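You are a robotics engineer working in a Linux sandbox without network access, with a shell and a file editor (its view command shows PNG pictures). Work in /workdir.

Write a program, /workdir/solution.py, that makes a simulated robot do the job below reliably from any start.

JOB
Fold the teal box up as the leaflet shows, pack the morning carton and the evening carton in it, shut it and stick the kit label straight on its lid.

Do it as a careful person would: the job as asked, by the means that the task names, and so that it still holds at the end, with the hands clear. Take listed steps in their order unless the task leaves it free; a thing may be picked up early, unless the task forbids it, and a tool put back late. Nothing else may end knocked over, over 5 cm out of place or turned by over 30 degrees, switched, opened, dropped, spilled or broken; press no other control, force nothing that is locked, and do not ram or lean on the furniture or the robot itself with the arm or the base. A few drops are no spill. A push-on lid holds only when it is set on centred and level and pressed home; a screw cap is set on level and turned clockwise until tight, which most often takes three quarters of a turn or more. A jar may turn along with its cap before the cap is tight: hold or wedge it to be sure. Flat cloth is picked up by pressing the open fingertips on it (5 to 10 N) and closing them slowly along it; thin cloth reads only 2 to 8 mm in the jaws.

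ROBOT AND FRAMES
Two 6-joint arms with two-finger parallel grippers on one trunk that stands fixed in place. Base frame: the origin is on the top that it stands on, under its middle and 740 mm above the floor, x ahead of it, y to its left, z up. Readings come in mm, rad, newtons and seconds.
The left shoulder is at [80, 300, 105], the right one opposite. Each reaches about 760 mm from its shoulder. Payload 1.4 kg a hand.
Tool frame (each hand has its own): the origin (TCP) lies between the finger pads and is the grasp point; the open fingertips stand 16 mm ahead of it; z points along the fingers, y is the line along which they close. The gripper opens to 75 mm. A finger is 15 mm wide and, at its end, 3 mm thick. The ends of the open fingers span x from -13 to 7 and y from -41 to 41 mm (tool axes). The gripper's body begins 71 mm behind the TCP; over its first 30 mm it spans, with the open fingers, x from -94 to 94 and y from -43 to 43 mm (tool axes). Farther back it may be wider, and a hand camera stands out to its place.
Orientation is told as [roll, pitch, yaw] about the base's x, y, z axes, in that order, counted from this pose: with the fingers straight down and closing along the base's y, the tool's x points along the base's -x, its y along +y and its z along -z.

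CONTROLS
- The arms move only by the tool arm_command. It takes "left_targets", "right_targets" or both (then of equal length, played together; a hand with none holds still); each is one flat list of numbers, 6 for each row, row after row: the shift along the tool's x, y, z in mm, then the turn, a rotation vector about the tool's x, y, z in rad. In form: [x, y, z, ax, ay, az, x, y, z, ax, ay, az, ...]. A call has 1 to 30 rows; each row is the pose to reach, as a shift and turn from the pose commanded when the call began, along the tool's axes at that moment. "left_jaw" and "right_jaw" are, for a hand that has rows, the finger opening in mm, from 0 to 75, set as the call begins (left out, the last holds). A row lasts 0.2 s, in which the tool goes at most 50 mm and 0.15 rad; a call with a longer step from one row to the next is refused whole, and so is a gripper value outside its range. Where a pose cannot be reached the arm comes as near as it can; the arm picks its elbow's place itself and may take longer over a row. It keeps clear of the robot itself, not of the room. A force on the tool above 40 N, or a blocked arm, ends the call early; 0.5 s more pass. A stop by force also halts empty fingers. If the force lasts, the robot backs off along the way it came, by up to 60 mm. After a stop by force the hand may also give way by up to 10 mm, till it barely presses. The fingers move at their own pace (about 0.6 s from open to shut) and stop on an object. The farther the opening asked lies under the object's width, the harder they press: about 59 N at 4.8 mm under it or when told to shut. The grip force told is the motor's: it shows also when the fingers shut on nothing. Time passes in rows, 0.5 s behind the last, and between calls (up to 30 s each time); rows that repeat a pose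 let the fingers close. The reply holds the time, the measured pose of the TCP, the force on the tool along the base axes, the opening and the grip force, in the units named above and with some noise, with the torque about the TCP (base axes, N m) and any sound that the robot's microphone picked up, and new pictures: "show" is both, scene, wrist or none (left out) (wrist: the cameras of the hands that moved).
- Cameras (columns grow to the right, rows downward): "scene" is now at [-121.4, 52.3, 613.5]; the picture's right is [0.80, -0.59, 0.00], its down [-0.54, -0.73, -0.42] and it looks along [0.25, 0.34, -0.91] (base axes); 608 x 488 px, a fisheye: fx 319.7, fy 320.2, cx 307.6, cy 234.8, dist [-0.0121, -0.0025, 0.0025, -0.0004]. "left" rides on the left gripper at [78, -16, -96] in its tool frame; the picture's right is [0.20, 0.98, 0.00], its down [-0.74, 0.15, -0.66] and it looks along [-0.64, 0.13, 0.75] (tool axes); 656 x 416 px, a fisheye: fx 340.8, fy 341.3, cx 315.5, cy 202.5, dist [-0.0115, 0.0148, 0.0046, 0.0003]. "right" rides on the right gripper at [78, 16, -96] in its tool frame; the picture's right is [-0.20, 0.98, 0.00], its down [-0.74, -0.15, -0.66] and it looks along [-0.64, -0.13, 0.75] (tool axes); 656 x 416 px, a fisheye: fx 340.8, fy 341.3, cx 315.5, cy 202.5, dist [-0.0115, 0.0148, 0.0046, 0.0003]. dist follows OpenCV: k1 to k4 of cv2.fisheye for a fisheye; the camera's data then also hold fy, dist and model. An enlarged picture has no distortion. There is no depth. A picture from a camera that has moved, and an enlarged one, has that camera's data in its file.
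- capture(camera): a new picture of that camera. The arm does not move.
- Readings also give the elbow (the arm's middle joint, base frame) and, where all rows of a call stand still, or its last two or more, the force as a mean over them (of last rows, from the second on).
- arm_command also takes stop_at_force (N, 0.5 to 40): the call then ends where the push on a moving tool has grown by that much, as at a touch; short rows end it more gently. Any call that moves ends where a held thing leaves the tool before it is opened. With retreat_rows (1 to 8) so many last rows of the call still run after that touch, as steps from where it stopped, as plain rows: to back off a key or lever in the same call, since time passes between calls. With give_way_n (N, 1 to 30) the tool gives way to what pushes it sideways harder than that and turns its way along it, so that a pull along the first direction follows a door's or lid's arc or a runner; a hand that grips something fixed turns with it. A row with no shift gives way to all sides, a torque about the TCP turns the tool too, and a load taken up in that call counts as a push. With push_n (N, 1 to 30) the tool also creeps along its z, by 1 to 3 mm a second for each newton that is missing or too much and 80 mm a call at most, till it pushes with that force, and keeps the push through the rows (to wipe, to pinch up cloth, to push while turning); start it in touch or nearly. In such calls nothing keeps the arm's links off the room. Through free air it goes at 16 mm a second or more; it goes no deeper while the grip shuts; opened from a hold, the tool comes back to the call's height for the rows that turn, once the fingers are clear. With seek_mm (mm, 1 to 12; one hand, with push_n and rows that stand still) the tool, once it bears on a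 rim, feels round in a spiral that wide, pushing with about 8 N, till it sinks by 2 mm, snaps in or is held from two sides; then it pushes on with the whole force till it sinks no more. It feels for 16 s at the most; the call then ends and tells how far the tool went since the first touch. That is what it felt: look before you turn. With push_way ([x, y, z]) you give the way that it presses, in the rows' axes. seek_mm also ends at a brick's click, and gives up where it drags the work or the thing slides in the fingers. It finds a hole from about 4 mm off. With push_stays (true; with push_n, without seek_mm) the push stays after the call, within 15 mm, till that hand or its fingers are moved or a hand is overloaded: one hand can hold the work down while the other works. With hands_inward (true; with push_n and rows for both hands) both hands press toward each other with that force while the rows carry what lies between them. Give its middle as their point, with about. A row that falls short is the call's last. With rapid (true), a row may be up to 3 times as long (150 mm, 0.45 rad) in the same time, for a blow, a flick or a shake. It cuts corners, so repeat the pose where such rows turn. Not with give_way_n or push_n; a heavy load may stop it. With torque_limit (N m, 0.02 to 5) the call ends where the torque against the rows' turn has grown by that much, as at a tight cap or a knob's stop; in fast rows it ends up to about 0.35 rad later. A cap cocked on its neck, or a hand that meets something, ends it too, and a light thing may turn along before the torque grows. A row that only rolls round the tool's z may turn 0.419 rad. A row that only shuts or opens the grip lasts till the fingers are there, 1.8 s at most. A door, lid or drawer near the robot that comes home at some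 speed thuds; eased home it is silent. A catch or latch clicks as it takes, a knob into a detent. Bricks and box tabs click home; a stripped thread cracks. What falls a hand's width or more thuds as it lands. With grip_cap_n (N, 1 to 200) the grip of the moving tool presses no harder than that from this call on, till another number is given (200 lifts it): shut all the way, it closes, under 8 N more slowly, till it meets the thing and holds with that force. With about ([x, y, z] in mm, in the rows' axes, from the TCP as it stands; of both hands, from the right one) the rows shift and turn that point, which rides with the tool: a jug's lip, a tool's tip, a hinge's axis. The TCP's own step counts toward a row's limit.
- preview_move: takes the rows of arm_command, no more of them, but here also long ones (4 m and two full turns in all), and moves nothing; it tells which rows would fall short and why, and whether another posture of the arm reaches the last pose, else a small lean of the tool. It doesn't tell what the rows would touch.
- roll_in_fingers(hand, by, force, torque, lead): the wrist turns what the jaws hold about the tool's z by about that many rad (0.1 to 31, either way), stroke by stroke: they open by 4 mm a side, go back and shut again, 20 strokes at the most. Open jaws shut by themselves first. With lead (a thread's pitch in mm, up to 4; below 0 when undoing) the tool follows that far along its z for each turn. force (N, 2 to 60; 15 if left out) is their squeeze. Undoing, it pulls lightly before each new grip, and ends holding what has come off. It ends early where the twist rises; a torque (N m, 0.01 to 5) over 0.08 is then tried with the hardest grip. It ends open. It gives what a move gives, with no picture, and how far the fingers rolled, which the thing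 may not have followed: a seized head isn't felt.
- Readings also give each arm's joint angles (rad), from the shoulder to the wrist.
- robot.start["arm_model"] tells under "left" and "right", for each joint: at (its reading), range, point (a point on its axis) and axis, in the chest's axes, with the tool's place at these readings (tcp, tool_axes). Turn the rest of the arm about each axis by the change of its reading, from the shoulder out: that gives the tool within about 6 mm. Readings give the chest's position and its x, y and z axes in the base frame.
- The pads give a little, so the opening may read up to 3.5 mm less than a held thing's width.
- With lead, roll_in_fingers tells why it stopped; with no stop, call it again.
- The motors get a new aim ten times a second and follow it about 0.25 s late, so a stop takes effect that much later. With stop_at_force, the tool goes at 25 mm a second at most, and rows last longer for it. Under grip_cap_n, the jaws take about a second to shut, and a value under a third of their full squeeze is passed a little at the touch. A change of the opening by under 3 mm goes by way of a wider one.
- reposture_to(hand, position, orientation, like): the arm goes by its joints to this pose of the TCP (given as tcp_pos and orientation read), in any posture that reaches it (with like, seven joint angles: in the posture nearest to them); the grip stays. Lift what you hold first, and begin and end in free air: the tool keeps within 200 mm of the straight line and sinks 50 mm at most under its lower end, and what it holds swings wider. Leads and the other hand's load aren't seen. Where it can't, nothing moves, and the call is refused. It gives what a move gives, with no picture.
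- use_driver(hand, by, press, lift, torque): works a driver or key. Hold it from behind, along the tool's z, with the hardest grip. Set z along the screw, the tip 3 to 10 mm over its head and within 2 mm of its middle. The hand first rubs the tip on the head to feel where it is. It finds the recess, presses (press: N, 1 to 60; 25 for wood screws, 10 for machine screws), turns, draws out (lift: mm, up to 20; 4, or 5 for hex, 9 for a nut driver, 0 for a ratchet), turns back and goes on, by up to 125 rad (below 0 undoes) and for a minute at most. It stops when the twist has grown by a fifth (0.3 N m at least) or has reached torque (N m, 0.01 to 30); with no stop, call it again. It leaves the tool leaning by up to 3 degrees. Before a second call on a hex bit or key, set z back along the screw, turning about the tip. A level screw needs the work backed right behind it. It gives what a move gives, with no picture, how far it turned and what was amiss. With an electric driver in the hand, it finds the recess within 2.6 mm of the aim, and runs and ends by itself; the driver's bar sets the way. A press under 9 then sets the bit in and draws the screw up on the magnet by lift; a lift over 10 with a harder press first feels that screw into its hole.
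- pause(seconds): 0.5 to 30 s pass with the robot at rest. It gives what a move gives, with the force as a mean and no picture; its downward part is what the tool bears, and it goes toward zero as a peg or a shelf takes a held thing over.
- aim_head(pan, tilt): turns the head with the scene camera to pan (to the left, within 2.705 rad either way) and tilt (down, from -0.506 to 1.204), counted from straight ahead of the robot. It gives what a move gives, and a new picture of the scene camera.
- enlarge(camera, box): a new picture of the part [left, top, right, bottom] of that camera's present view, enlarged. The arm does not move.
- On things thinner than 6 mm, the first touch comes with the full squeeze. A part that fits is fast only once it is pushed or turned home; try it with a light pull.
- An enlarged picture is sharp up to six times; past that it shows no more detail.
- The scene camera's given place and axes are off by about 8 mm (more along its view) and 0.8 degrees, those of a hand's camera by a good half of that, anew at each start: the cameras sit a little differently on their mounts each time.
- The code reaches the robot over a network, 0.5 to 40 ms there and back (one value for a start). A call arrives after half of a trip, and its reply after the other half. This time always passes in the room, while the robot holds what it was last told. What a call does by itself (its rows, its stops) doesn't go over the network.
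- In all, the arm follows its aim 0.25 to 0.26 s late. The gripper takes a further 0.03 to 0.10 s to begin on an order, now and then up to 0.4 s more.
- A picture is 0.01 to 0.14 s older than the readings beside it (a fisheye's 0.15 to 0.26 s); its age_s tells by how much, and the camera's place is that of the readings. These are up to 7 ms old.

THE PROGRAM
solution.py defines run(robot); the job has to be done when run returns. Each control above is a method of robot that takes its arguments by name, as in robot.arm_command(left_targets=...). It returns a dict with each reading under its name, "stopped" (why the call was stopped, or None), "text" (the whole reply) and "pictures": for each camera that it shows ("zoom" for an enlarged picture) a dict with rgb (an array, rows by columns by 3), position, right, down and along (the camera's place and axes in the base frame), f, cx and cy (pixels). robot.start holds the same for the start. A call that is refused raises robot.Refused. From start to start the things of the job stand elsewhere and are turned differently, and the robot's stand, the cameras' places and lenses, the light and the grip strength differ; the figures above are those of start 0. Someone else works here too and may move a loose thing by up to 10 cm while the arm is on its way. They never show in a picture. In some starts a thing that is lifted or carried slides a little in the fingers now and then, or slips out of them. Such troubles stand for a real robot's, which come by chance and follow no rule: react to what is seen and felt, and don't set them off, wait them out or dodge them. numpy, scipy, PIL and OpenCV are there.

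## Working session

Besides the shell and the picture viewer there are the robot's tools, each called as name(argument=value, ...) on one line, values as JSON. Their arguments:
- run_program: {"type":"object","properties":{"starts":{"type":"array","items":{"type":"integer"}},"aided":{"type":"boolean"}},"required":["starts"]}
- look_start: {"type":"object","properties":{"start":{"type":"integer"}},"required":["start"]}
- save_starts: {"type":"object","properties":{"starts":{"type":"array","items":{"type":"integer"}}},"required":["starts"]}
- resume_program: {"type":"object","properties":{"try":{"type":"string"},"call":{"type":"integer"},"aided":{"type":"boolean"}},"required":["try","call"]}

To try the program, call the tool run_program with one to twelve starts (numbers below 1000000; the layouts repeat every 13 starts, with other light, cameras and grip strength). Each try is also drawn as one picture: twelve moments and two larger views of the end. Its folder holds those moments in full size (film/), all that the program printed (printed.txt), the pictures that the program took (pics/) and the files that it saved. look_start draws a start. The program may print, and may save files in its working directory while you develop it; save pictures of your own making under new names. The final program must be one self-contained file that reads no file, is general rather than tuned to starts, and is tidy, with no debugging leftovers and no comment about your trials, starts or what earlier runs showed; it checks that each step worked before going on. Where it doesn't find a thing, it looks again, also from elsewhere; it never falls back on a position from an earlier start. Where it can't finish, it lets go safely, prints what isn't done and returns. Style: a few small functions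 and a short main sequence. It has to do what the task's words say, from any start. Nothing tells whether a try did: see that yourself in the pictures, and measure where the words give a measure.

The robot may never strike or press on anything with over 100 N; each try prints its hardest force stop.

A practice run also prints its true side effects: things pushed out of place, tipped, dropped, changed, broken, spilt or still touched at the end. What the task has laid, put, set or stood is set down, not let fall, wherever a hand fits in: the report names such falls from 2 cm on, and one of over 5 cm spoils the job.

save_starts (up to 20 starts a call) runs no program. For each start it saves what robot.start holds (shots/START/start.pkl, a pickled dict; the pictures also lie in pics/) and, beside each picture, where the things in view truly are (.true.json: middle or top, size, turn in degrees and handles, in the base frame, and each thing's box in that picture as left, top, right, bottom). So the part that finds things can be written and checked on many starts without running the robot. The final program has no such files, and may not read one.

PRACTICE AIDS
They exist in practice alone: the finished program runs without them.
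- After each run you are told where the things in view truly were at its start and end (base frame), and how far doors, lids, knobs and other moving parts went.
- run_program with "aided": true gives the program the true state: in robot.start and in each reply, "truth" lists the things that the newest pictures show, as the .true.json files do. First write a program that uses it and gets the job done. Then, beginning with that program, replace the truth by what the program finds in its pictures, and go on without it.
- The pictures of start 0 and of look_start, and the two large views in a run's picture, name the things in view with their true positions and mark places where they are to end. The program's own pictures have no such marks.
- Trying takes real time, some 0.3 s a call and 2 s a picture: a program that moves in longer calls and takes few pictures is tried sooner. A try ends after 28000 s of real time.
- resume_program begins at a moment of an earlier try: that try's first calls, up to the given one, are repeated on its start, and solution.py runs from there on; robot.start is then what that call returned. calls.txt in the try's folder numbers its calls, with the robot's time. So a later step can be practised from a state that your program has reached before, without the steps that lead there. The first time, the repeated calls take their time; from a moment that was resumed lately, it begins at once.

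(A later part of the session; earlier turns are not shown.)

```bash
cd /workdir/dev; cat rig.py find.py plan.py
```

```text
from cal import *
import re  # top

# ---- Moving the arms ----

OPEN = 75.0
PARKED = np.array([-0.3, -0.3, 1.75, 1.1, 1.57, 0.0])
UPRIGHT = aim([0, 0, 0], -Z, -Y)
# Upright cylinders round the things, in their own frames: x, y and radius. The label stands for its feeder.
BULKS = {"label": [(0, -10, 42)] + [(x, y, 42) for x in (-28, 28) for y in (12, 68)],
         **dict.fromkeys(("morning", "evening"), [(-23, 0, 30), (23, 0, 30)])}


class Trouble(Exception):
    pass


class Arm:
    """One arm, led through stations: true poses, each with the force that the fingertips are to exert there."""

    def __init__(self, rig, hand):
        self.rig, self.hand, self.errors = rig, hand, ERROR_MEAN
        self.side, self.mirror = -SIDE[hand], np.array([-SIDE[hand], 1, 1])
        self.jaw, self.grip, self.load, self.trail, self.springs = OPEN, None, 0, [], None
        self.hear(rig.state)
        self.restart(self.read, lost=True)

    def restart(self, sent, lost):
        self.sent, self.wanted, self.drag, self.lost = sent, joints(self.hand, sent), np.zeros(6), lost
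        self.goal, self.push = true_pose(self.hand, self.errors, self.wanted), np.zeros(3)

    def hear(self, state):
        self.read = rpy_pose(state[self.hand + "_tcp_pos"], state[self.hand + "_orientation"])
        self.q, self.width = joints(self.hand, self.read), state[self.hand + "_gripper_width"]

    @property
    def other(self):
        return self.rig.arms["left" if self.hand == "right" else "right"]

    @property
    def strain(self):
        return joints(self.hand, self.sent) - FRICTION * self.drag - self.q

    @property
    def pose(self):
        return true_pose(self.hand, self.errors, self.q, STIFFNESS * self.strain)

    @property
    def felt(self):
        """The force that the fingertips exert, told by how far the soft joints give way."""
        return np.linalg.lstsq(levers(self.hand, self.q) / (STIFFNESS * FRICTION)[:, None], self.strain / FRICTION, rcond=None)[0]

    def at(self, where, stance, point=TIP, push=(0, 0, 0), box=None):
        """A station for a point of the hand, in the box's frame, mirrored so that x points to this hand's own side.

        The stance gives in degrees the hand's lean outward, its lean to the front and its spin from the front outward.
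        """
        (out, front, spin), box = np.radians(stance), self.rig.box if box is None else box
        T = shift(*self.mirror * where) @ turn("y", self.side * out) @ turn("x", front) @ turn("z", self.side * spin)
        return box @ T @ UPRIGHT @ shift(*-self.mirror[[1, 0, 2]] * point), box[:3, :3] @ (self.mirror * push)

    def where(self, point=TIP, pose=None):
        T = inverse(self.rig.box) @ (self.pose if pose is None else pose)
        return self.mirror * carry(T, self.mirror[[1, 0, 2]] * point)

    def lag(self, station):
        """How far the fingers have given way sideways from a station, in the axes that stations are given in."""
        behind = (inverse(self.pose) @ station[0])[:2, 3]
        return self.mirror * (self.rig.box[:3, :3].T @ self.pose[:3, :2] @ behind)

    def joints(self, T):
        return true_joints(self.hand, self.errors, T)

    def balls(self, q):
        """The balls that cover this arm with its fingertips and its load."""
        tips = [(4, -3, s * max(self.jaw, self.width) / 2, 3, 14) for s in (1, -1)]
        return balls(self.hand, q, tips + [(4, 0, 0, 5, self.load)])

    def room(self, T, jaw=0):
        """Millimetres by which poses keep clear of the joints' limits, the robot itself, the table and the things about."""
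        q, own = self.joints(T), balls(self.hand, joints(self.hand, T))[HAND_BALLS]
        height, parked = (own[..., 1:, 2] - own[..., 1:, 3]).min(-1), gap(own, balls(self.other.hand, PARKED)[UPPER_BALLS])
        own = np.concatenate([own, as_balls(carry(T[..., None, :, :], [(0, s * jaw / 2, 16) for s in (1, -1)]))], -2)
        return np.min([leeway(q), body_gap(balls(self.hand, q)), parked, post_gap(own, self.rig.obstacles()), height + 8], 0)

    def commands(self, path):
        """Joint commands that lead by as much as the joints' friction and the force will hold the arm back."""
        poses, pushes = (np.array(column) for column in zip(*path))
        wanted = np.clip(self.joints(poses), LOW + 0.03, HIGH - 0.03)
        led = wanted + give(self.hand, wanted, pushes)
        for i, q in enumerate(wanted):
            self.drag, self.wanted = np.clip(self.drag + 3 * (q - self.wanted) / FRICTION, -1, 1), q
            led[i] += FRICTION * self.drag
        self.goal, self.push = path[-1]
        return np.vstack([joints(self.hand, self.sent), np.clip(led, LOW + 0.015, HIGH - 0.015)])

    def strides(self, way):
        """The steps between joint angles, each as a share of the longest that a row may be."""
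        poses = forward(self.hand, way)
        return (length(to_row(inverse(poses[:-1]) @ poses[1:]).reshape(-1, 2, 3)) / [48, 0.143]).max(1)

    def way(self, stations, step=25.0):
        path = [(self.goal, self.push)]
        for station in stations:
            (T, push), (last, pushed) = station if isinstance(station, tuple) else (station, np.zeros(3)), path[-1]
            poses = between(last, T, step, least=length(push - pushed) / 2.5)
            path += [(P, pushed + (push - pushed) * (i + 1) / len(poses)) for i, P in enumerate(poses)]
        return path[1:]

    def move(self, *stations, jaw=None, cap=200, step=25.0, rest=0):
        path = self.way(stations, step)
        if self.springs is None:
            self.trail += [(inverse(self.rig.box) @ T, self.jaw) for T, _ in [(self.goal, 0)] + path[1:-1:2]]
        self.rig.play({self: path + path[-1:] * rest}, jaw, cap)
        self.rig.check(length(self.felt) < length(self.push) + 11, f"the {self.hand} hand is blocked")

    def pinch(self, cap, thinnest, thickest):
        self.move(self.goal, jaw=0, cap=cap, rest=6)
        self.rig.check(thinnest <= self.width <= thickest, f"the {self.hand} hand's grasp missed")

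    def leave(self, *stations, **options):
        """Moves on to a place in free air, from which there is no need to go back."""
        self.move(*stations, **options)
        self.trail, self.springs = [], None

    def rise(self, height, **options):
        self.leave(self.goal, shift(z=height) @ self.goal, **options)

    def will_leave(self, *steps, springs=()):
        """Lays down the stations and jaw openings by which the hand is to let go, and how folds will then spring back."""
        self.trail, self.springs = [(inverse(self.rig.box) @ station[0], jaw) for station, jaw in steps[::-1]], springs

    def release(self):
        """Gets clear of the box by the way that was laid down, or else by the way that the hand came."""
        self.rig.folds.update(self.springs or {})
        trail, self.grip, self.springs = self.trail[::-1], None, None
        for jaw, steps in itertools.groupby(trail, key=lambda step: step[1]):
            poses = [self.rig.box @ T for T, _ in steps]
            del self.trail[-len(poses):]
            self.rig.play({self: self.way([self.goal] * (1 if jaw == self.jaw else 4) + poses, 18)}, None if jaw == self.jaw else jaw)

    def route(self, end):
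        """Joint angles by which the arm gets to the end with the most room, straight or by way of two more postures."""
        about, chance = np.vstack([self.other.balls(self.other.q), self.rig.rims()]), self.rig.chance
        posts = np.vstack([self.rig.obstacles(), (0, 0, 2000, 0, 0)])

        def room(q):
            own = self.balls(q)
            reach = carry(turn("z", SIDE[self.hand] * q[:, 0]), own[:, 1, :3] - [60, 300 * SIDE[self.hand], 0])[:, 0]
            return np.min([gap(own, about), post_gap(own, posts), body_gap(own) + 8, reach - 25], 0)

        def shortfall(stops):
            way = np.concatenate([np.linspace(a, b, 4 + int(12 * np.abs(b - a).max()))[1:] for a, b in zip(stops, stops[1:])])
            needed = np.minimum((np.abs(way[:, None] - stops[[0, -1]]).max(2) * 40 + ends).min(1), 25)
            return np.linalg.norm(np.maximum(needed - room(way), 0), 4)

        stops = np.linspace(self.wanted, end, 4)
        ends, spare = room(stops[[0, -1]]) - 3, np.array([0.1, 0.1, 0.1, 0.1, 0.5, 0.1])
        least = shortfall(stops)
        for size in np.resize([0.1, 0.2, 0.4], 300):
            if least < 3:
                break
            other, change = stops.copy(), chance.normal(0, 0.6, 6) + chance.uniform(0, 2, 6) * (PARKED - stops[1:3].mean(0))
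            other[1:3] = np.clip(stops[1:3] + size * chance.uniform(0, 1, (2, 1)) * change, LOW + spare, HIGH - spare)
            if (short := shortfall(other)) < least:
                stops, least = other, short
        if least > 8: self.rig.note(f"tight route {least:.0f}", self)  # dev
        self.rig.check(least < 28, f"the {self.hand} arm finds no free way")
        return stops

    def travel(self, station, jaw=None):
        """Lets go of the box and goes through free air to a station, joint by joint."""
        self.release()
        if self.lost:
            T = forward(self.hand, np.clip(joints(self.hand, shift(z=5) @ self.read), LOW + 0.04, HIGH - 0.04))
            self.rig.call("reposture_to", hand=self.hand, position=T[:3, 3].tolist(), orientation=pose_rpy(T).tolist())
            self.restart(T, lost=False)
        self.jaw = self.jaw if jaw is None else jaw
        stops = self.route(np.clip(self.joints(station[0] if isinstance(station, tuple) else station), LOW + 0.03, HIGH - 0.03))
        way = [np.linspace(a, b, int(15 * self.strides(np.linspace(a, b, 13)).max()) + 2)[1:] for a, b in zip(stops, stops[1:])]
        self.rig.play({self: [(T, np.zeros(3)) for T in true_pose(self.hand, self.errors, np.vstack(way))]}, jaw)

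    def park(self, posture=PARKED):
        if np.abs(self.wanted - posture).max() > 0.15:
            self.travel(forward(self.hand, posture))

    def look(self):
        self.rig.call("pause", seconds=0.5)
        view = View(self.rig.robot.capture(camera=self.hand)["pictures"][self.hand])
        view.pose = self.pose @ mount(self.hand) @ from_row(self.errors[16:])
        return view


class Rig:
    """The robot, and what is known of the box and of the things about it."""

    def __init__(self, robot):
        self.robot, self.state, self.chance = robot, robot.start, np.random.default_rng(0)
        self.arms = {hand: Arm(self, hand) for hand in SIDE}
        self.box, self.folds, self.things, self.clicked = SAME, {}, {}, False
        self.scene, self.scene_error, self.borders, self.walls = None, SAME, None, []

    def note(self, *args, **kwargs): pass  # dev

    def check(self, good, complaint):
        if not good:
            raise Trouble(complaint)

    def call(self, control, **arguments):
        try:
            self.state = getattr(self.robot, control)(**arguments)
        except self.robot.Refused as refusal:
            raise Trouble(str(refusal)) from refusal
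        self.clicked |= "click" in self.state["text"]
        for arm in self.arms.values():
            arm.hear(self.state)
        return self.state

    def obstacles(self):
        things = [(*carry(T, (x, y, 0))[:2], radius, T[2, 3], 0) for name, T in self.things.items() for x, y, radius in BULKS[name]]
        return np.array(things + self.walls, float).reshape(-1, 5)

    def rims(self):
        return as_balls(carry(self.box, folded(self.folds)[::3]))

    def park(self):
        for arm in sorted(self.arms.values(), key=lambda arm: arm.grip is not None):
            arm.park()

    def play(self, paths, jaw=None, cap=200):
        """Plays the arms' paths together; the jaw and the cap on its force are those of the first arm."""
        n, first = max(len(path) for path in paths.values()), next(iter(paths))
        ways = {arm: arm.commands((path + path[-1:] * n)[:n]) for arm, path in paths.items()}
        parts = np.floor(np.max([arm.strides(way) for arm, way in ways.items()], 0)).astype(int) + 1
        marks = np.cumsum(np.repeat(1 / parts, parts))
        order = {} if jaw is None else {first.hand + "_jaw": float(jaw), "grip_cap_n": cap}
        first.jaw = first.jaw if jaw is None else jaw
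        for chunk in np.split(marks, range(30, len(marks), 30)):
            for arm, way in ways.items():
                poses = forward(arm.hand, np.transpose([np.interp(chunk, range(n + 1), column) for column in way.T]))
                order[arm.hand + "_targets"], arm.sent = to_row(inverse(arm.sent) @ poses).ravel().tolist(), poses[-1]
            reply, order = self.call("arm_command", **order), {}
            if reply["stopped"] or re.search(rf"out of reach.*: row (\d+, )*{len(chunk)} \(", reply["text"]):
                return self.take_up(paths, chunk, reply["stopped"] or "a pose was out of reach")

    def take_up(self, paths, chunk, why):
        """A stop resets both arms' commands. They go on if all it means is that card has left fingers that carry nothing."""
        before = {arm: (arm.goal, arm.push) for arm in self.arms.values()}
        for arm in before:
            arm.restart(arm.read, lost=True)
        stop = re.search(r"row (\d+) \((\w+) hand\).*left the tool", why)
        self.check(stop and not self.arms[stop[2]].load and not self.arms[stop[2]].grip, why)
        done = int(chunk[min(int(stop[1]), len(chunk)) - 1])
        self.play({arm: arm.way(paths.get(arm, [])[done:] or [station]) for arm, station in before.items()})
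from rig import *

# ---- Finding things ----

LANES = np.arange(-400, 401, 10.0)
TOPS = {"blank": CARD, "morning": 17, "evening": 17, "label": 75}


def screens(rig):
    """Balls round all of the robot that may stand before the head's camera."""
    return np.vstack([arm.balls(joints(arm.hand, arm.pose)) for arm in rig.arms.values()] + [BODY[BODY[:, 2] > 0]]) + [0, 0, 0, 7]


def look_about(rig, pan=0.0):
    rig.scene = View(rig.call("aim_head", pan=pan, tilt=1.1)["pictures"]["scene"], rig.scene_error, screens(rig))
    return rig.scene


def look_at(rig, points, border=15):
    """An enlarged picture of the points from the head's camera."""
    uv, size = rig.scene.pixels(points), np.array(rig.scene.red.shape[::-1])
    half = min(np.ptp(uv, axis=0).max() / 2 + border, size[1] / 2 - 1)
    middle = np.clip((uv.min(0) + uv.max(0)) / 2, half, size - half - 1)
    part = np.r_[middle - half, middle + half].astype(int).tolist()
    return View(rig.robot.enlarge(camera="scene", box=part)["pictures"]["zoom"], rig.scene_error, screens(rig))


def recognise(view, name, guess, span, turns=range(0, 360, 10), least=0.48):
    """The pose of a thing's top face in the plane of a guess and within a span of it, or None."""
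    cell = 7 if name == "blank" else 3
    score, T = match(view, name, match(view, name, guess, span, turns, cell)[1], 2 * cell, range(-7, 8), cell / 3)
    view.score = score  # dev
    return T if score > least else None


def search(rig, names):
    """Looks for things with the head, to all sides and with the arms in other postures if need be."""
    found = {}
    for pan, lean in itertools.product((0.0, -0.8, 0.8), (0, 0.45, -0.35)):
        for arm in rig.arms.values():
            arm.park(PARKED + lean * np.array([1, 1, -1, 0, 0, 0]))
        look_about(rig, pan)
        for name in [name for name in names if name not in found]:
            span, cell, border = (350, 7, 150) if name == "blank" else (700, 4, 55)
            rough = match(rig.scene, name, shift(150, 0, TOPS[name]), span, range(0, 360, 10), cell)[1]
            if (T := recognise(view := look_at(rig, [rough[:3, 3]], border), name, rough, 45)) is not None:
                found[name] = T
            rig.note(f"search {name} {view.score:.2f} {place_of(rough if T is None else T) * [1, 1, 57.3]}")  # dev
        if len(found) == len(names):
            break
    rig.park()
    if pan or lean:
        look_about(rig)
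    rig.check(len(found) == len(names), f"not to be seen: {', '.join(set(names) - set(found))}")
    return found


def find_borders(rig):
    """Finds, lane by lane, how far the dark table lies free ahead: up to its edge or to the foot of the standing leaflet."""
    xs, view = np.arange(200, 620, 4.0), rig.scene
    points = np.stack(np.meshgrid(xs, LANES, [0]), -1)[:, :, 0]
    view.screens = np.vstack([view.screens, [(x, y, height * 0.7, radius + 25) for x, y, radius, height, _ in rig.obstacles()]])
    grey = view.plan(view.green, SAME, xs, LANES)
    hidden = view.screened(points) | (grey == 0) | (panel_at(carry(inverse(rig.box), points)) < 255)
    rise = np.log(grey[:, 4:] + 1) - np.log(grey[:, :-4] + 1)
    steps = median_filter(rise * ~maximum_filter(hidden, (3, 9))[:, 2:-2], (3, 1)) > 0.2
    border = np.where(steps.any(1), steps.argmax(1) + 3, len(xs) - 1)
    seen = (hidden & (xs > 290) & (xs < xs[border, None])).sum(1) < 3
    seen[border.argmin()] |= not seen.any()
    rig.borders = median_filter(np.minimum(xs[border], np.interp(LANES, LANES[seen], median_filter(xs[border[seen]], 7))), 5)
    # Where the table is deep, what cuts the view of it short is something that stands on it.
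    if np.percentile(rig.borders, 80) > 450:
        rig.walls = [(x + 135, y, 140, 265, 0.45) for x, y in zip(rig.borders[::4], LANES[::4]) if x < 480]
    rig.note(f"borders {rig.borders[::4].astype(int)} walls {len(rig.walls)}")  # dev


def survey(rig):
    """Finds the flat blank, the cartons, the label and the free part of the table."""
    rig.things, rig.walls = search(rig, TOPS), []
    rig.box = shift(z=-CARD) @ rig.things.pop("blank")
    find_borders(rig)


def locate(rig, panels=()):
    """Finds the box anew, with the angles of its standing walls and of some more panels."""
    if rig.scene is None:
        return
    panels = dict.fromkeys([wall for wall in ("back", "front") if rig.folds.get(wall)] + list(panels))
    ranges = {name: (-70, 0) if name == "base" else (0, 110) for name in panels}
    box, folds, share = fit_box(look_at(rig, rig.rims()[:, :3]), rig.box, rig.folds, ranges)
    if share < 0.45 and not any(arm.trail for arm in rig.arms.values()):
        rig.note(f"poor fit {share:.2f}")  # dev
        rig.park()
        agreement, steps = overlap(look_about(rig), rig.box), np.arange(-120, 121, 20)
        places = rig.box @ place(*grid(steps, steps, np.arange(-0.9, 1, 0.15)))
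        rig.box = best((agreement(B, rig.folds), B) for B in places)[1]
        box, folds, share = fit_box(look_at(rig, rig.rims()[:, :3], 25), rig.box, rig.folds, ranges)
    rig.fitted = box, folds, share, panels  # dev
    rig.note("located", box=True)  # dev
    rig.check(share > 0.3, "the box does not look as it should")
    rig.box = box
    rig.folds.update({name: folds[name] if abs(folds[name]) > 7 else 0 for name in panels})
from find import *

# ---- Choosing the box's place by rehearsing a step ----


class StandIn(Arm):
    """An arm that only notes the stations that it is sent to."""

    pose = property(lambda self: self.goal)
    felt = property(lambda self: self.push)

    def travel(self, station, jaw=None):
        self.release()
        self.rig.play({self: self.way([station], 999)[-1:]}, jaw)

    def park(self):
        self.release()
        self.rig.busy.pop(self.hand, None)


class Rehearsal(Rig):
    """Goes through a step without the robot, to tell how much room the arms would have with the box at other places."""

    def __init__(self, rig, hand, step):
        super().__init__(rig.robot)
        self.real, self.folds, self.borders, self.walls = rig, dict(rig.folds), 0 * LANES, rig.walls
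        self.arms, self.busy, self.moments = {hand: StandIn(self, hand) for hand in SIDE}, {}, []
        step(self.arms[hand])

    def check(self, good, complaint):
        pass

    def call(self, control, **arguments):
        pass

    def play(self, paths, jaw=None, cap=200):
        for arm, path in paths.items():
            arm.jaw = arm.jaw if jaw is None else jaw
            for arm.goal, arm.push in path[::-5][::-1]:
                self.busy[arm.hand] = arm.goal, arm.push, arm.jaw
                self.moments.append(dict(self.busy))

    def room(self, places):
        rooms, known = [], {}
        for moment in self.moments:
            for hand, (T, push, jaw) in moment.items():
                if id(T) not in known:
                    arm = self.real.arms[hand]
                    q = arm.joints(places @ T)
                    # The robot keeps clear of itself by the poses that it is told, which lead by what the joints give.
                    led = q + give(hand, q, places[..., :3, :3] @ push)
                    known[id(T)] = own = balls(hand, np.stack([joints(hand, places @ T), led]))
                    rooms += [arm.room(places @ T, jaw), leeway(led) + 12, body_gap(own[1])]
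            if len(moment) == 2:
                rooms.append(gap(*(known[id(T)][..., :13, :] for T, *_ in moment.values())).min(0))
        self.rooms = rooms  # dev
        return np.min(rooms, 0)


def crowding(rig, places, spare):
    """How badly the box would be in the way of the other things at each of the places."""
    rim, posts = carry(places[..., None, :, :], folded(rig.folds)[::5]), rig.obstacles()
    gaps = (length(rim[..., None, :2] - posts[:, :2]) - posts[:, 2]).min(-2)
    return (np.maximum(spare - gaps, 0) * np.minimum(posts[:, 3], 60) / 10).max(-1)


def overhang(rig, places, points):
    """How far points of the box lie beyond the free table."""
    spots = carry(places[..., None, :, :], np.array(points, float))
    return (spots[..., 0] - np.interp(spots[..., 1], LANES, rig.borders)).max(-1)


def judge(rig, hand, step, spare=8):
    """A function that tells how good places of the box are for a step: by the room, up to 15, less what speaks against them."""
    rehearsal = Rehearsal(rig, hand, step)

    def merit(places):
        over = overhang(rig, places, [(-70, 51.5, 0), (70, 51.5, 0)]) + spare
        return np.minimum(rehearsal.room(places), 15) - crowding(rig, places, 8) - 2 * np.maximum(over, 0)

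    return merit


def all_of(*merits):
    return lambda places: np.min([merit(places) for merit in merits], 0)


def any_of(*merits):
    return lambda places: np.max([merit(places) for merit in merits], 0)


def best_place(rig, merit, start):
    """The best merit that a random search finds not needlessly far from a start, and its place."""
    found = start
    for spread in (1, 1, 0.4, 0.15):
        others = place_of(found) + spread * rig.chance.uniform(-1, 1, (250, 3)) * [70, 200, 0.6]
        places = np.concatenate([[found], place(*others.T)])
        score, found = best(zip(merit(places) - length(place_of(inverse(start) @ places) * [0.02, 0.02, 3]), places))
    return score, found
```

```bash
cd /workdir/dev; cat lay.py fold.py side.py
```

```text
from plan import *

# ---- The flat blank: learning the arms' errors from it, and laying it out ----

# The middle and the mean radius of its friction on the table.
BALANCE, SPREAD = np.array([0.0, 50.0, 0.0]), 125.0
# Spots on the right half of its edge where a fingertip may push it, with the way inward.
EDGES = [(20, -110.3, 0, 1), (70, -110.3, 0, 1), (131, -78, -1, 0), (185, -47, 0, 1), (210.5, -28, -1, 0), (210.5, 28, -1, 0),
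         (185, 47, 0, -1), (131, 78, -1, 0), (127, 170, -1, 0), (105, 194, -0.33, -0.94), (73, 230, -1, 0), (30, 262, 0, -1)]


def viewpoints(arm, count):
    """Widely differing poses above the middle of the table, from each of which the hand's camera sees much of the blank."""
    rig = arm.rig
    rim, middle = carry(rig.box, RIM_POINT[::3]), [215, 0.5 * rig.box[1, 3] + 60 * SIDE[arm.hand], 0]

    def draw(roll):
        p = middle + rig.chance.uniform([-110, -130, 35], [110, 130, 110])
        away = unit((p - [60, 300 * SIDE[arm.hand], 0]) * [1, 1, 0])
        lean = rig.chance.uniform(-0.1, 0.9) * away + rig.chance.uniform(-0.5, 0.5) * np.cross(away, Z)
        return aim(p, lean - Z, -away) @ turn("z", roll + rig.chance.uniform(-0.3, 0.3))

    for roll in np.linspace(-1.5, 1.5, count):
        poses = np.array([draw(roll) for _ in range(300)])
        poses = poses[arm.room(poses) > 28][:12]
        cameras = (poses @ mount(arm.hand))[:, None]
        rays = unit(carry(inverse(cameras), rim))
        seen = (rays[..., 2] > 0.6) & (np.abs(rays[..., 1] + 0.15) < 0.4)
        yield from poses[np.argsort((seen * unit(cameras[..., :3, 3] - rim)[..., 2]).sum(1))[-1:]]


def calibrate(rig):
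    """Learns the errors of both arms and of the head's camera, and the blank's exact place, from their views of it."""
    sights, tips, before = {}, {}, rig.box
    for hand, arm in rig.arms.items():
        looks = []
        for T in viewpoints(arm, 11):
            arm.travel(T, jaw=OPEN)
            looks.append((arm.look(), arm.q))
        arm.park()
        sights[hand] = [(q, *sight) for view, q in looks if (sight := sight_blank(view, rig.box))]
        rig.note(f"sights {len(sights[hand])} of {len(looks)}")  # dev
        rig.check(len(sights[hand]) > 5, f"the {hand} hand's camera hardly sees the box")
        tips[hand] = looks[0][0], sight_fingertips([view for view, _ in looks], mount(hand))
    locate(rig)
    rig.check(length(place_of(inverse(before) @ rig.box)) < 12, "the box was moved while the hands looked at it")
    errors, blank, rest = fit_errors(sights, tips, rig.box)
    sight = sight_blank(view := look_at(rig, rig.rims()[:, :3]), rig.box)
    rig.note(f"calibrated {rest:.2f}")  # dev
    rig.check(sight and rest < 4, "the cameras' views of the box do not agree")
    rig.box, rig.scene_error = blank, rig.scene_error @ inverse(view.pose) @ blank @ sight[0]
    for hand, arm in rig.arms.items():
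        arm.errors = errors[hand]


def list_pushes():
    """The ways to push the flat blank: the spot on its edge, the direction and how the blank then moves, step by step."""
    pushes = []
    for (x, y, dx, dy), s, slant in itertools.product(EDGES, (1, -1), (-0.3, 0, 0.3)):
        spot, way = np.array([s * x, y, 0.0]), carry(turn("z", slant), [s * dx, dy, 0])
        spin = np.cross(spot - BALANCE, way) / (SPREAD**2 + np.sum((spot - BALANCE) ** 2))
        step = shift(*spot + 8 * way) @ turn("z", 8 * spin[2]) @ shift(*-spot)
        pushes.append((spot, way, [np.linalg.matrix_power(step, n) for n in range(26)]))
    return [np.array(column) for column in zip(*pushes)]


def pushing_pose(arm, spot, way, places):
    """The room for it and the pose in the blank's frame with which trailing fingertips can follow it through the places."""
    across = np.cross(way, Z)
    poses = np.array([aim(spot, lean * across - trail * way - Z, camera) for trail in (0.15, 0.4)
                      for lean in (-0.6, -0.3, 0, 0.3, 0.6) for camera in (across, -across, way)])
    poses = poses @ shift(np.where(poses[:, 2, 0] > 0, 5, -5.8), 0, -16.3)
    ends = np.array([places[0] @ shift(*-20 * way), places[-1]])
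    return best(zip(arm.room(np.vstack([ends, shift(z=40) @ ends, places[::4]])[:, None] @ poses).min(0), poses))


def plan_push(rig, goal, failures):
    """The push that brings the blank nearest to the goal: its number, arm, pose and direction, and the places passed."""
    spots, ways, steps = list_pushes()
    places = rig.box @ steps
    off = length(carry(places, BALANCE) - carry(goal, BALANCE))
    rearmost = carry(places[..., None, :, :], RIM_POINT[RIM_CORNER])[..., 0].min(-1)
    risk = crowding(rig, places, 5) + 4 * np.maximum(overhang(rig, places, [BALANCE]) + 30, 0) + 5 * np.maximum(-110 - rearmost, 0)
    cost = np.hypot(0.8 * off, 150 * place_of(inverse(goal) @ places)[..., 2]) + 0.3 * off + failures[:, None]
    cost += risk + 2 * np.maximum.accumulate(risk, 1)
    for i, n in zip(*np.unravel_index(np.argsort(cost[:, 1:], None), (len(spots), 25))):
        for arm in sorted(rig.arms.values(), key=lambda arm: arm.side * carry(rig.box, spots[i])[1]):
            room, T = pushing_pose(arm, spots[i], ways[i], places[i, :n + 2])
            if room > 10:
                return i, arm, T, ways[i], places[i, :n + 2]
    raise Trouble("the flat box lies out of reach")


def push_blank(arm, T, way, places):
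    rig, poses = arm.rig, np.vstack([[places[0] @ shift(*-16 * way)], places @ shift(*-2 * way)]) @ T
    pushes = np.vstack([0 * Z, 0 * Z, 1.2 * places[1:, :3, :3] @ way]) - 0.6 * Z
    # Beyond the table's edge the card droops, so the fingertips go lower there.
    poses = shift(z=-np.clip(0.4 * (overhang(rig, poses, [TIP]) - 15), 0, 10)) @ poses
    arm.travel(shift(z=40) @ poses[0], jaw=1)
    arm.will_leave()
    arm.move(shift(z=8) @ poses[0], *zip(poses, pushes), step=9)
    rig.note(f"pushed {len(places)} {place_of(places[-1]) * [1, 1, 57.3]}", arm)  # dev
    arm.leave(shift(z=12) @ places[-1] @ shift(*-6 * way) @ T, shift(z=40) @ places[-1] @ T)
    rig.box = places[-1]
    arm.park()
    locate(rig)


def lay_out(rig, merit):
    """Pushes the flat blank to a place of good merit, with its lid pointing away from the robot."""
    score, goal = best_place(rig, merit, rig.box if rig.walls else place(np.median(rig.borders) - 110, rig.box[1, 3] / 2, -np.pi / 2))
    failures = np.zeros((2 * len(EDGES), 3))
    for _ in range(20):
        rig.note(f"goal {place_of(goal) * [1, 1, 57.3]} {score:.0f} now {merit(rig.box):.0f}")  # dev
        if merit(rig.box) > score - 8 or (np.abs(place_of(inverse(goal) @ rig.box)) < [12, 9, 0.06]).all():
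            return
        number, arm, T, way, places = plan_push(rig, goal, failures.ravel())
        push_blank(arm, T, way, places)
        start, end, now = carry(np.array([places[0], places[-1], rig.box]) @ T, TIP)
        failures *= 0.7
        failures[number // 3] += 150 * (length(now - start) < 0.3 * length(end - start))
    raise Trouble("the flat box could not be brought between the arms")
from lay import *

# ---- Back wall, front wall and ears ----


def hold(arm, spot, force, stance):
    """Presses the flat card onto the table with the shut fingers."""
    def at(z, force=0):
        return arm.at((*spot, z), stance, CORNER, -force * Z)

    arm.other.park()
    arm.travel(at(35), jaw=1)
    arm.move(at(20), at(12), at(7), at(CARD), at(CARD, force))
    arm.will_leave((at(35), 1))


def follow(arm, at, angles, parts, most):
    """Goes along an arc in several parts, each of which makes up for the hand's lag in the one before."""
    lag = np.zeros(3)
    for part in np.array_split(angles, parts):
        arm.move(*[at(angle, lag) for angle in part], step=14)
        behind = arm.lag(at(part[-1], 0))
        arm.rig.note(f"follow {np.round(part[-1])} {behind}", arm)  # dev
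        arm.rig.check(length(behind) < 2 * most, f"the {arm.hand} hand is stuck")
        lag = np.clip(lag + behind, -most, most)


def poke(arm):
    """Lifts the lid off the table: one finger's corner presses against the wing's cut edge and takes it along by friction."""
    point, outward = (CORNER[0], -22.5, CORNER[2]), ray(Y, X, 19)

    def at(height, behind=0, force=0, lift=0):
        angle = np.degrees(height / 115)
        push = lift * ray(Y, Z, angle + 90) - force * ray(outward, Z, angle)
        return arm.at((95, 82, 0) + 115 * ray(Y, Z, angle) + behind * outward, (30, 0, 69), point, push)

    arm.travel(at(40, 16), jaw=45)
    arm.move(*[at(height, 10) for height in (20, 10, 5, 2)], at(0, 9, 0, -2), at(0, 4, 1.5, -1.5), at(0, 0, 3.5, -1),
             at(0, 0, 5.5, -1), at(0, 0, 5.5, -0.5), at(0, 0, 5.5))
    arm.will_leave((at(25, 9), 45), (at(60, 20), 45))
    arm.rig.note("bite", arm, point=point)  # dev
    arm.move(*[at(height, 0, 5.5, min(1.2, height / 20)) for height in np.r_[1:6, 7:20:3, 25:60:6]], rest=1)
    arm.rig.note("lifted", arm, point=point)  # dev
    arm.rig.check(arm.where(point)[1] > 170, "the finger slipped off the card's edge")
    arm.rig.call("pause", seconds=3)
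    arm.move(*[at(25 + 30 * share, 0, 5.5 * share, share) for share in (0.8, 0.6, 0.4, 0.2, 0)])
    arm.rig.folds["back"] = 8
    arm.rig.note("poked", arm, point=point)  # dev


def sweep_back(arm, stance, force, top):
    """The shut fingers reach behind the wing's edge and lead the lid and the back wall up; the crease needs time to set."""
    start = arm.rig.folds.get("back", 0)

    def at(angle, shifted=0, force=0):
        upright = max(angle, 90)
        where = (97, 51.5, 1.5) + 145 * ray(Y, Z, angle) - 19 * ray(Y, Z, upright) - 4 * ray(Y, Z, upright + 90)
        way = ray(Y, Z, angle + 90) - 1.5 * max(0, np.cos(np.radians(angle))) ** 2 * ray(Y, Z, angle)
        return arm.at(where + shifted, stance(angle), CORNER, force * way)

    behind = (12 + start / 6) * Y
    arm.travel(at(start, behind + 40 * Z), jaw=1)
    arm.move(at(start, behind), at(start), step=12)
    follow(arm, lambda angle, lag: at(angle, lag, force * min(1, (angle - start) / 25)), np.linspace(start + 5, top, 16), 4, 15)
    arm.rig.call("pause", seconds=9)
    arm.rig.folds["back"] = 0.54 * top
    arm.move(*[at(top - share * (0.42 * top + 10), 0, (1 - share) * force) for share in np.linspace(0, 1, 9)], step=16)
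    arm.rise(35)


def bend_back(arm):
    rig = arm.rig
    hold(arm.other, (0, -10), 13, (20, 0, 90))
    x, y, _ = carry(rig.box, arm.mirror * [97, 197, 0])
    if not rig.folds.get("back") and (rig.walls or x < np.interp(y, LANES, rig.borders) + 20):
        poke(arm)
    sweep_back(arm, lambda angle: (35, -10 + 0.3 * angle, min(70 + angle / 3, 90)), 1.1, 88)


def raise_back(arm):
    hold(arm.other, (120, 0), 13, (40, 0, 0))
    sweep_back(arm, lambda angle: (38, 8, 90), 1.3, 142)


def bend_front(arm):
    """Tips the box onto its back, takes the front wall that then stands in the air and folds it against the table."""
    rig, back = arm.rig, arm.rig.folds.get("back") or 42

    def on_lid(angle, above=0):
        return arm.at((40, 51.5, 5 + above) + 85 * ray(Y, Z, angle), (25, 0, 90), CORNER)

    def on_wall(tilt, slope, before=0, above=0):
        box = rig.box @ hinged((0, 51.5, 0), "x", -tilt) @ hinged((0, -51.5, 1.5), "x", tilt + 90 - slope)
        return arm.at((30, -51.5 - before, 34 - before / 4 + above), (30, 0, 90), CORNER, box=box)

    if rig.folds.get("base"):
        arm.travel(on_wall(back, back + 35, 22, 45), jaw=60)
    else:
        arm.travel(on_lid(back, 35), jaw=1)
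        arm.move(*[on_lid(angle) for angle in np.linspace(back + 10, 12, 10)], step=12)
        rig.note("tipped", arm)  # dev
        arm.leave(on_lid(12, 130), on_wall(back, back + 35, 22, 45), jaw=60)
    arm.move(on_wall(back, back + 35, 22), step=12)
    arm.pinch(30, 1, 6)
    rig.note("pinched", arm)  # dev
    arm.move(*[on_wall(share * back, 102 + share * (back - 67), share * 22) for share in np.linspace(1, 0, 14)], rest=14)
    rig.folds.update(base=0, front=54)
    arm.move(on_wall(0, 85))
    arm.will_leave((on_wall(0, 85, 20, 10), 50), (on_wall(0, 85, 20, 50), 50))


def on_front(arm, slope=91, force=0, lifted=0, above=0):
    box = shift(z=lifted) @ arm.rig.box @ hinged((0, -51.5, 1.5), "x", 90 - slope)
    lean = 20 if arm.rig.folds.get(arm.hand + " outer") else 33
    return arm.at((62, -51.5, 32 + above), (lean, 0, 90), CORNER, -force * Z, box)


def on_side(arm, slope=90, force=0, lifted=0):
    along = -5 if arm.rig.folds.get(arm.other.hand + " inner", 0) > 75 else 12
    return arm.at((85, along, 26 + lifted), (0, 50, 0), TIP, -force * Z)


def grip_front(arm):
    """Takes the leaning front wall between the upright fingers, which sets it upright, and presses it onto the table."""
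    def astride_front(slope, above=0):
        return shift(*arm.rig.box[:3, 1] * (3 - 45 * np.cos(np.radians(slope)))) @ on_front(arm, 85, above=above - 2)[0], 0 * Z

    slope = arm.rig.folds.get("front", 54)
    arm.travel(astride_front(slope, 50), jaw=50)
    arm.move(astride_front(slope), step=14)
    arm.pinch(40, 1, 6)
    arm.grip, arm.rig.folds["front"], rest = on_front, 90, max(slope - 2, 62)
    arm.will_leave((astride_front(rest, 5), 50), (astride_front(rest, 50), 50), springs={"front": rest})
    if slope < 60:
        arm.move(on_front(arm), on_front(arm, 100, 6), rest=20)
    arm.move(on_front(arm), on_front(arm, force=8))
    arm.rig.note("gripped", arm, point=CORNER)  # dev


def grip_side(arm):
    """Clamps a finished side wall, and with it the ears within."""
    before = shift(*arm.rig.box[:3, :3] @ [15 * arm.side, -35, 0]) @ on_side(arm, lifted=60)[0], 0 * Z
    arm.travel(before, jaw=34)
    arm.move(on_side(arm, lifted=50), on_side(arm), step=14)
    arm.pinch(45, 6.5, 12)
    arm.grip = on_side
    arm.will_leave((on_side(arm, lifted=50), 30), (before, 30))
    arm.move(on_side(arm, force=8))
    arm.rig.note("clamped", arm)  # dev


def take_hold(arm, grip):
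    if arm.grip is not grip:
        arm.rig.park()
        locate(arm.rig)
        (grip_front if grip is on_front else grip_side)(arm)
        locate(arm.rig)


def fold_flap(arm, name, at, force, top):
    """Pushes an ear or a wing well past its place, to which it then springs back."""
    start = arm.rig.folds.get(name, 0)
    arm.travel(at(start - 18, 35 * X + 25 * Z), jaw=1)
    arm.move(at(start - 18, 25 * X), at(start - 18), step=14)
    follow(arm, lambda angle, lag: at(angle, lag, force), np.linspace(start, top, 12), 3, 8)
    arm.rig.call("pause", seconds=5)
    arm.rig.folds[name] = 88
    arm.leave(*[at(angle) for angle in (130, 110, 90, 70)], at(70, 30 * X + 28 * Z))


def fold_ear(arm, wall):
    take_hold(arm.other, on_front)
    s = PANELS[wall][1][1]
    leaning = hinged((0, s * 51.5, 1.5), "x", s * (arm.rig.folds[wall] - 90))

    def at(angle, shifted=0, force=0):
        way = ray(X, -s * Y, angle + 90)
        where = carry(leaning, (85, s * 51.5, 34) + 34 * ray(X, -s * Y, angle) - 8 * way)
        stance = (21, 0, 90) if wall == "front" else (42, 30, np.interp(angle, [70, 130], [0, 80]))
        return arm.at(where + shifted, stance, TIP, force * way)

    fold_flap(arm, f"{arm.hand} {wall} ear", at, 1.3, 154 + 4 * s)


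def fold_front_ear(arm):
    fold_ear(arm, "front")


def fold_back_ear(arm):
    fold_ear(arm, "back")
from fold import *

# ---- The double side walls ----


def side_panels(hand):
    return [f"{hand} {panel}" for panel in ("outer", "top", "inner")]


def behind_side(arm, angle, force=0, shifted=0):
    where = (88.2, -26, 1.5) + 104 * ray(X, Z, angle) + shifted
    return arm.at(where, (np.interp(angle, [20, 90], [42, 10]), angle / 3.5, (angle - 96) / 4), TIP, force * ray(X, Z, angle + 90))


def raise_side(arm):
    """The other hand lifts the box, so that this one gets under the flat side wall and can bend it up."""
    holder, held = arm.other, on_side if arm.rig.folds.get(arm.other.hand + " inner") else on_front
    take_hold(holder, held)
    arm.travel(behind_side(arm, 10, shifted=38 * X + 50 * Z), jaw=1)
    holder.move(held(holder), held(holder, 72), held(holder, 72, lifted=55), step=12)
    arm.move(behind_side(arm, 10, shifted=38 * X), behind_side(arm, 10), step=14)
    arm.rig.play({arm: arm.way([behind_side(arm, 20, 0.7)], 9), holder: holder.way([held(holder, 72), held(holder, 72, 6)], 9)})
    arm.rig.note("down", arm, holder)  # dev
    arm.move(*[behind_side(arm, angle, 0.9) for angle in range(30, 91, 10)])
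    holder.move(held(holder, force=8), rest=15)
    arm.rig.note("up", arm)  # dev
    arm.rig.folds[arm.hand + " outer"] = 48
    arm.leave(*[behind_side(arm, angle) for angle in range(80, 35, -10)], behind_side(arm, 40, shifted=30 * X + 30 * Z))


def wedge_ears(arm):
    """Drags the back wall upright by its ear and bears on both ears with the fingers' flat, which keeps both walls up."""
    def at(angle, push=(0, 0, 0), shifted=0):
        return arm.at((86, 35, 1.5) + 57 * ray(Y, Z, angle) + shifted, (62, 30, 0), (-9.4, -6.5, -11.3), push)

    folds, start = arm.rig.folds, arm.rig.folds["back"] + 32
    arm.travel(at(start, shifted=30 * Z), jaw=1)
    arm.move(at(start, shifted=6 * Z), at(start), at(start, -4 * Z), step=6)
    arm.move(*[at(angle, (0, 0.015 * (angle - 90), -5)) for angle in np.linspace(start, 126, 8)], rest=1)
    arm.move(at(128, (0, -1, -6)), at(128, -14 * Z), rest=1)
    arm.rig.note("wedged", arm)  # dev
    arm.will_leave((at(128, shifted=8 * Z), 1), (at(128, shifted=(45, -15, 25)), 1))
    arm.other.will_leave((on_front(arm.other), 0), (on_front(arm.other, above=50), 30))
    folds.update(back=85, front=88)


def astride(arm, depth, lean, jaw, push=(-1.5, 0, 0), angle=90):
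    """The outer fingertip against the outer wall, so far below its top."""
    where = (89.7, -8, 1.5) + (59 - depth) * ray(X, Z, angle)
    return arm.at(where, (lean, 28, 0), (0.5, -jaw / 2, 16), push)


def roll_over(arm):
    """Pushes the outer wall upright and the inner one over its top, and ends with the fingers astride them."""
    def rolling(angle, jaw=0):
        way = ray(X, Z, angle + 90)
        return arm.at((88, -8, 60.6) + 46 * ray(X, Z, angle) - 4 * way, (12, 28, 0), (0.5, jaw / 2, 16), 1.4 * way - 0.3 * X)

    outer, top, inner = (arm.rig.folds.get(name, 0) for name in side_panels(arm.hand))
    if top + inner < 45:
        arm.travel(behind_side(arm, 30, shifted=35 * X + 30 * Z), jaw=1)
        arm.move(*[behind_side(arm, angle, 0.7) for angle in np.linspace(30, 90, 8)])
        arm.move(*[rolling(angle) for angle in range(95, 150, 6)])
        arm.move(rolling(155, 20), rolling(160, 45), *[rolling(angle, 60) for angle in range(165, 190, 4)], jaw=60)
    elif outer < 75:
        arm.travel(astride(arm, -45, 45, OPEN, 0 * X, 32), jaw=OPEN)
        arm.move(*[astride(arm, 13, np.interp(angle, [45, 90], [45, 12]), OPEN, -0.5 * X, angle) for angle in range(30, 91, 10)])
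    else:
        arm.travel(astride(arm, -30, 12, 30, 0 * X), jaw=60)
        arm.move(astride(arm, 13, 12, 30, 0 * X), step=12)
    arm.move(astride(arm, 13, 12, 46), astride(arm, 15, 12, 46), astride(arm, 18, 12, 46), jaw=46, rest=2)
    arm.rig.call("pause", seconds=9)
    arm.rig.note("rolled", arm)  # dev


def seat_tab(arm):
    """Squeezes the two walls lightly and strokes down them, which sinks the tab into its slot, then presses it home."""
    def stroke(depth, force=0):
        return arm.at((85, -28 + 0.53 * max(depth, 38), 60.6 - depth), (0, 28, 0), TIP, (0, 0.3 * force, -force))

    def on_top(height, force=0):
        return arm.at((80.5, -5, height), (66, 25, 0), (-4, -4.3, 2), (0.1 * force, 0, -force))

    rig = arm.rig
    rig.clicked = False
    rig.folds.update(dict.fromkeys(side_panels(arm.hand), 90))
    arm.will_leave((stroke(-22), 30))
    arm.move(astride(arm, 26, 4, 46), astride(arm, 38, -3, 46, (-1, 0, -4)), step=8)
    for _ in range(3):
        arm.move(astride(arm, 38, -3, 36, (-0.5, 0, -2)), jaw=36)
        arm.move(*[astride(arm, 38, -2, jaw, -2 * Z) for jaw in (28, 20, 12)], *[stroke(38, force) for force in (2, 3, 5)],
                 *[stroke(depth, 7) for depth in range(41, 53, 2)], stroke(51, 4), jaw=8.9, cap=25)
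        rig.note("stroked", arm)  # dev
        if rig.clicked:
            break
    rig.check(rig.clicked, f"the {arm.hand} tab did not click into its slot")
    arm.travel(on_top(85), jaw=1)
    arm.move(on_top(70), on_top(63, 2), on_top(62, 14), step=5, rest=4)
    rig.note("pressed", arm)  # dev
    arm.leave(on_top(63), on_top(85))


def close_first_side(arm):
    """The hands change over twice, since the front and the back wall have to be held up until the side is clamped."""
    take_hold(arm, on_front)
    wedge_ears(arm.other)
    arm.park()
    locate(arm.rig)
    roll_over(arm)
    seat_tab(arm)
    grip_side(arm)


def close_second_side(arm):
    take_hold(arm.other, on_side)
    roll_over(arm)
    seat_tab(arm)
```

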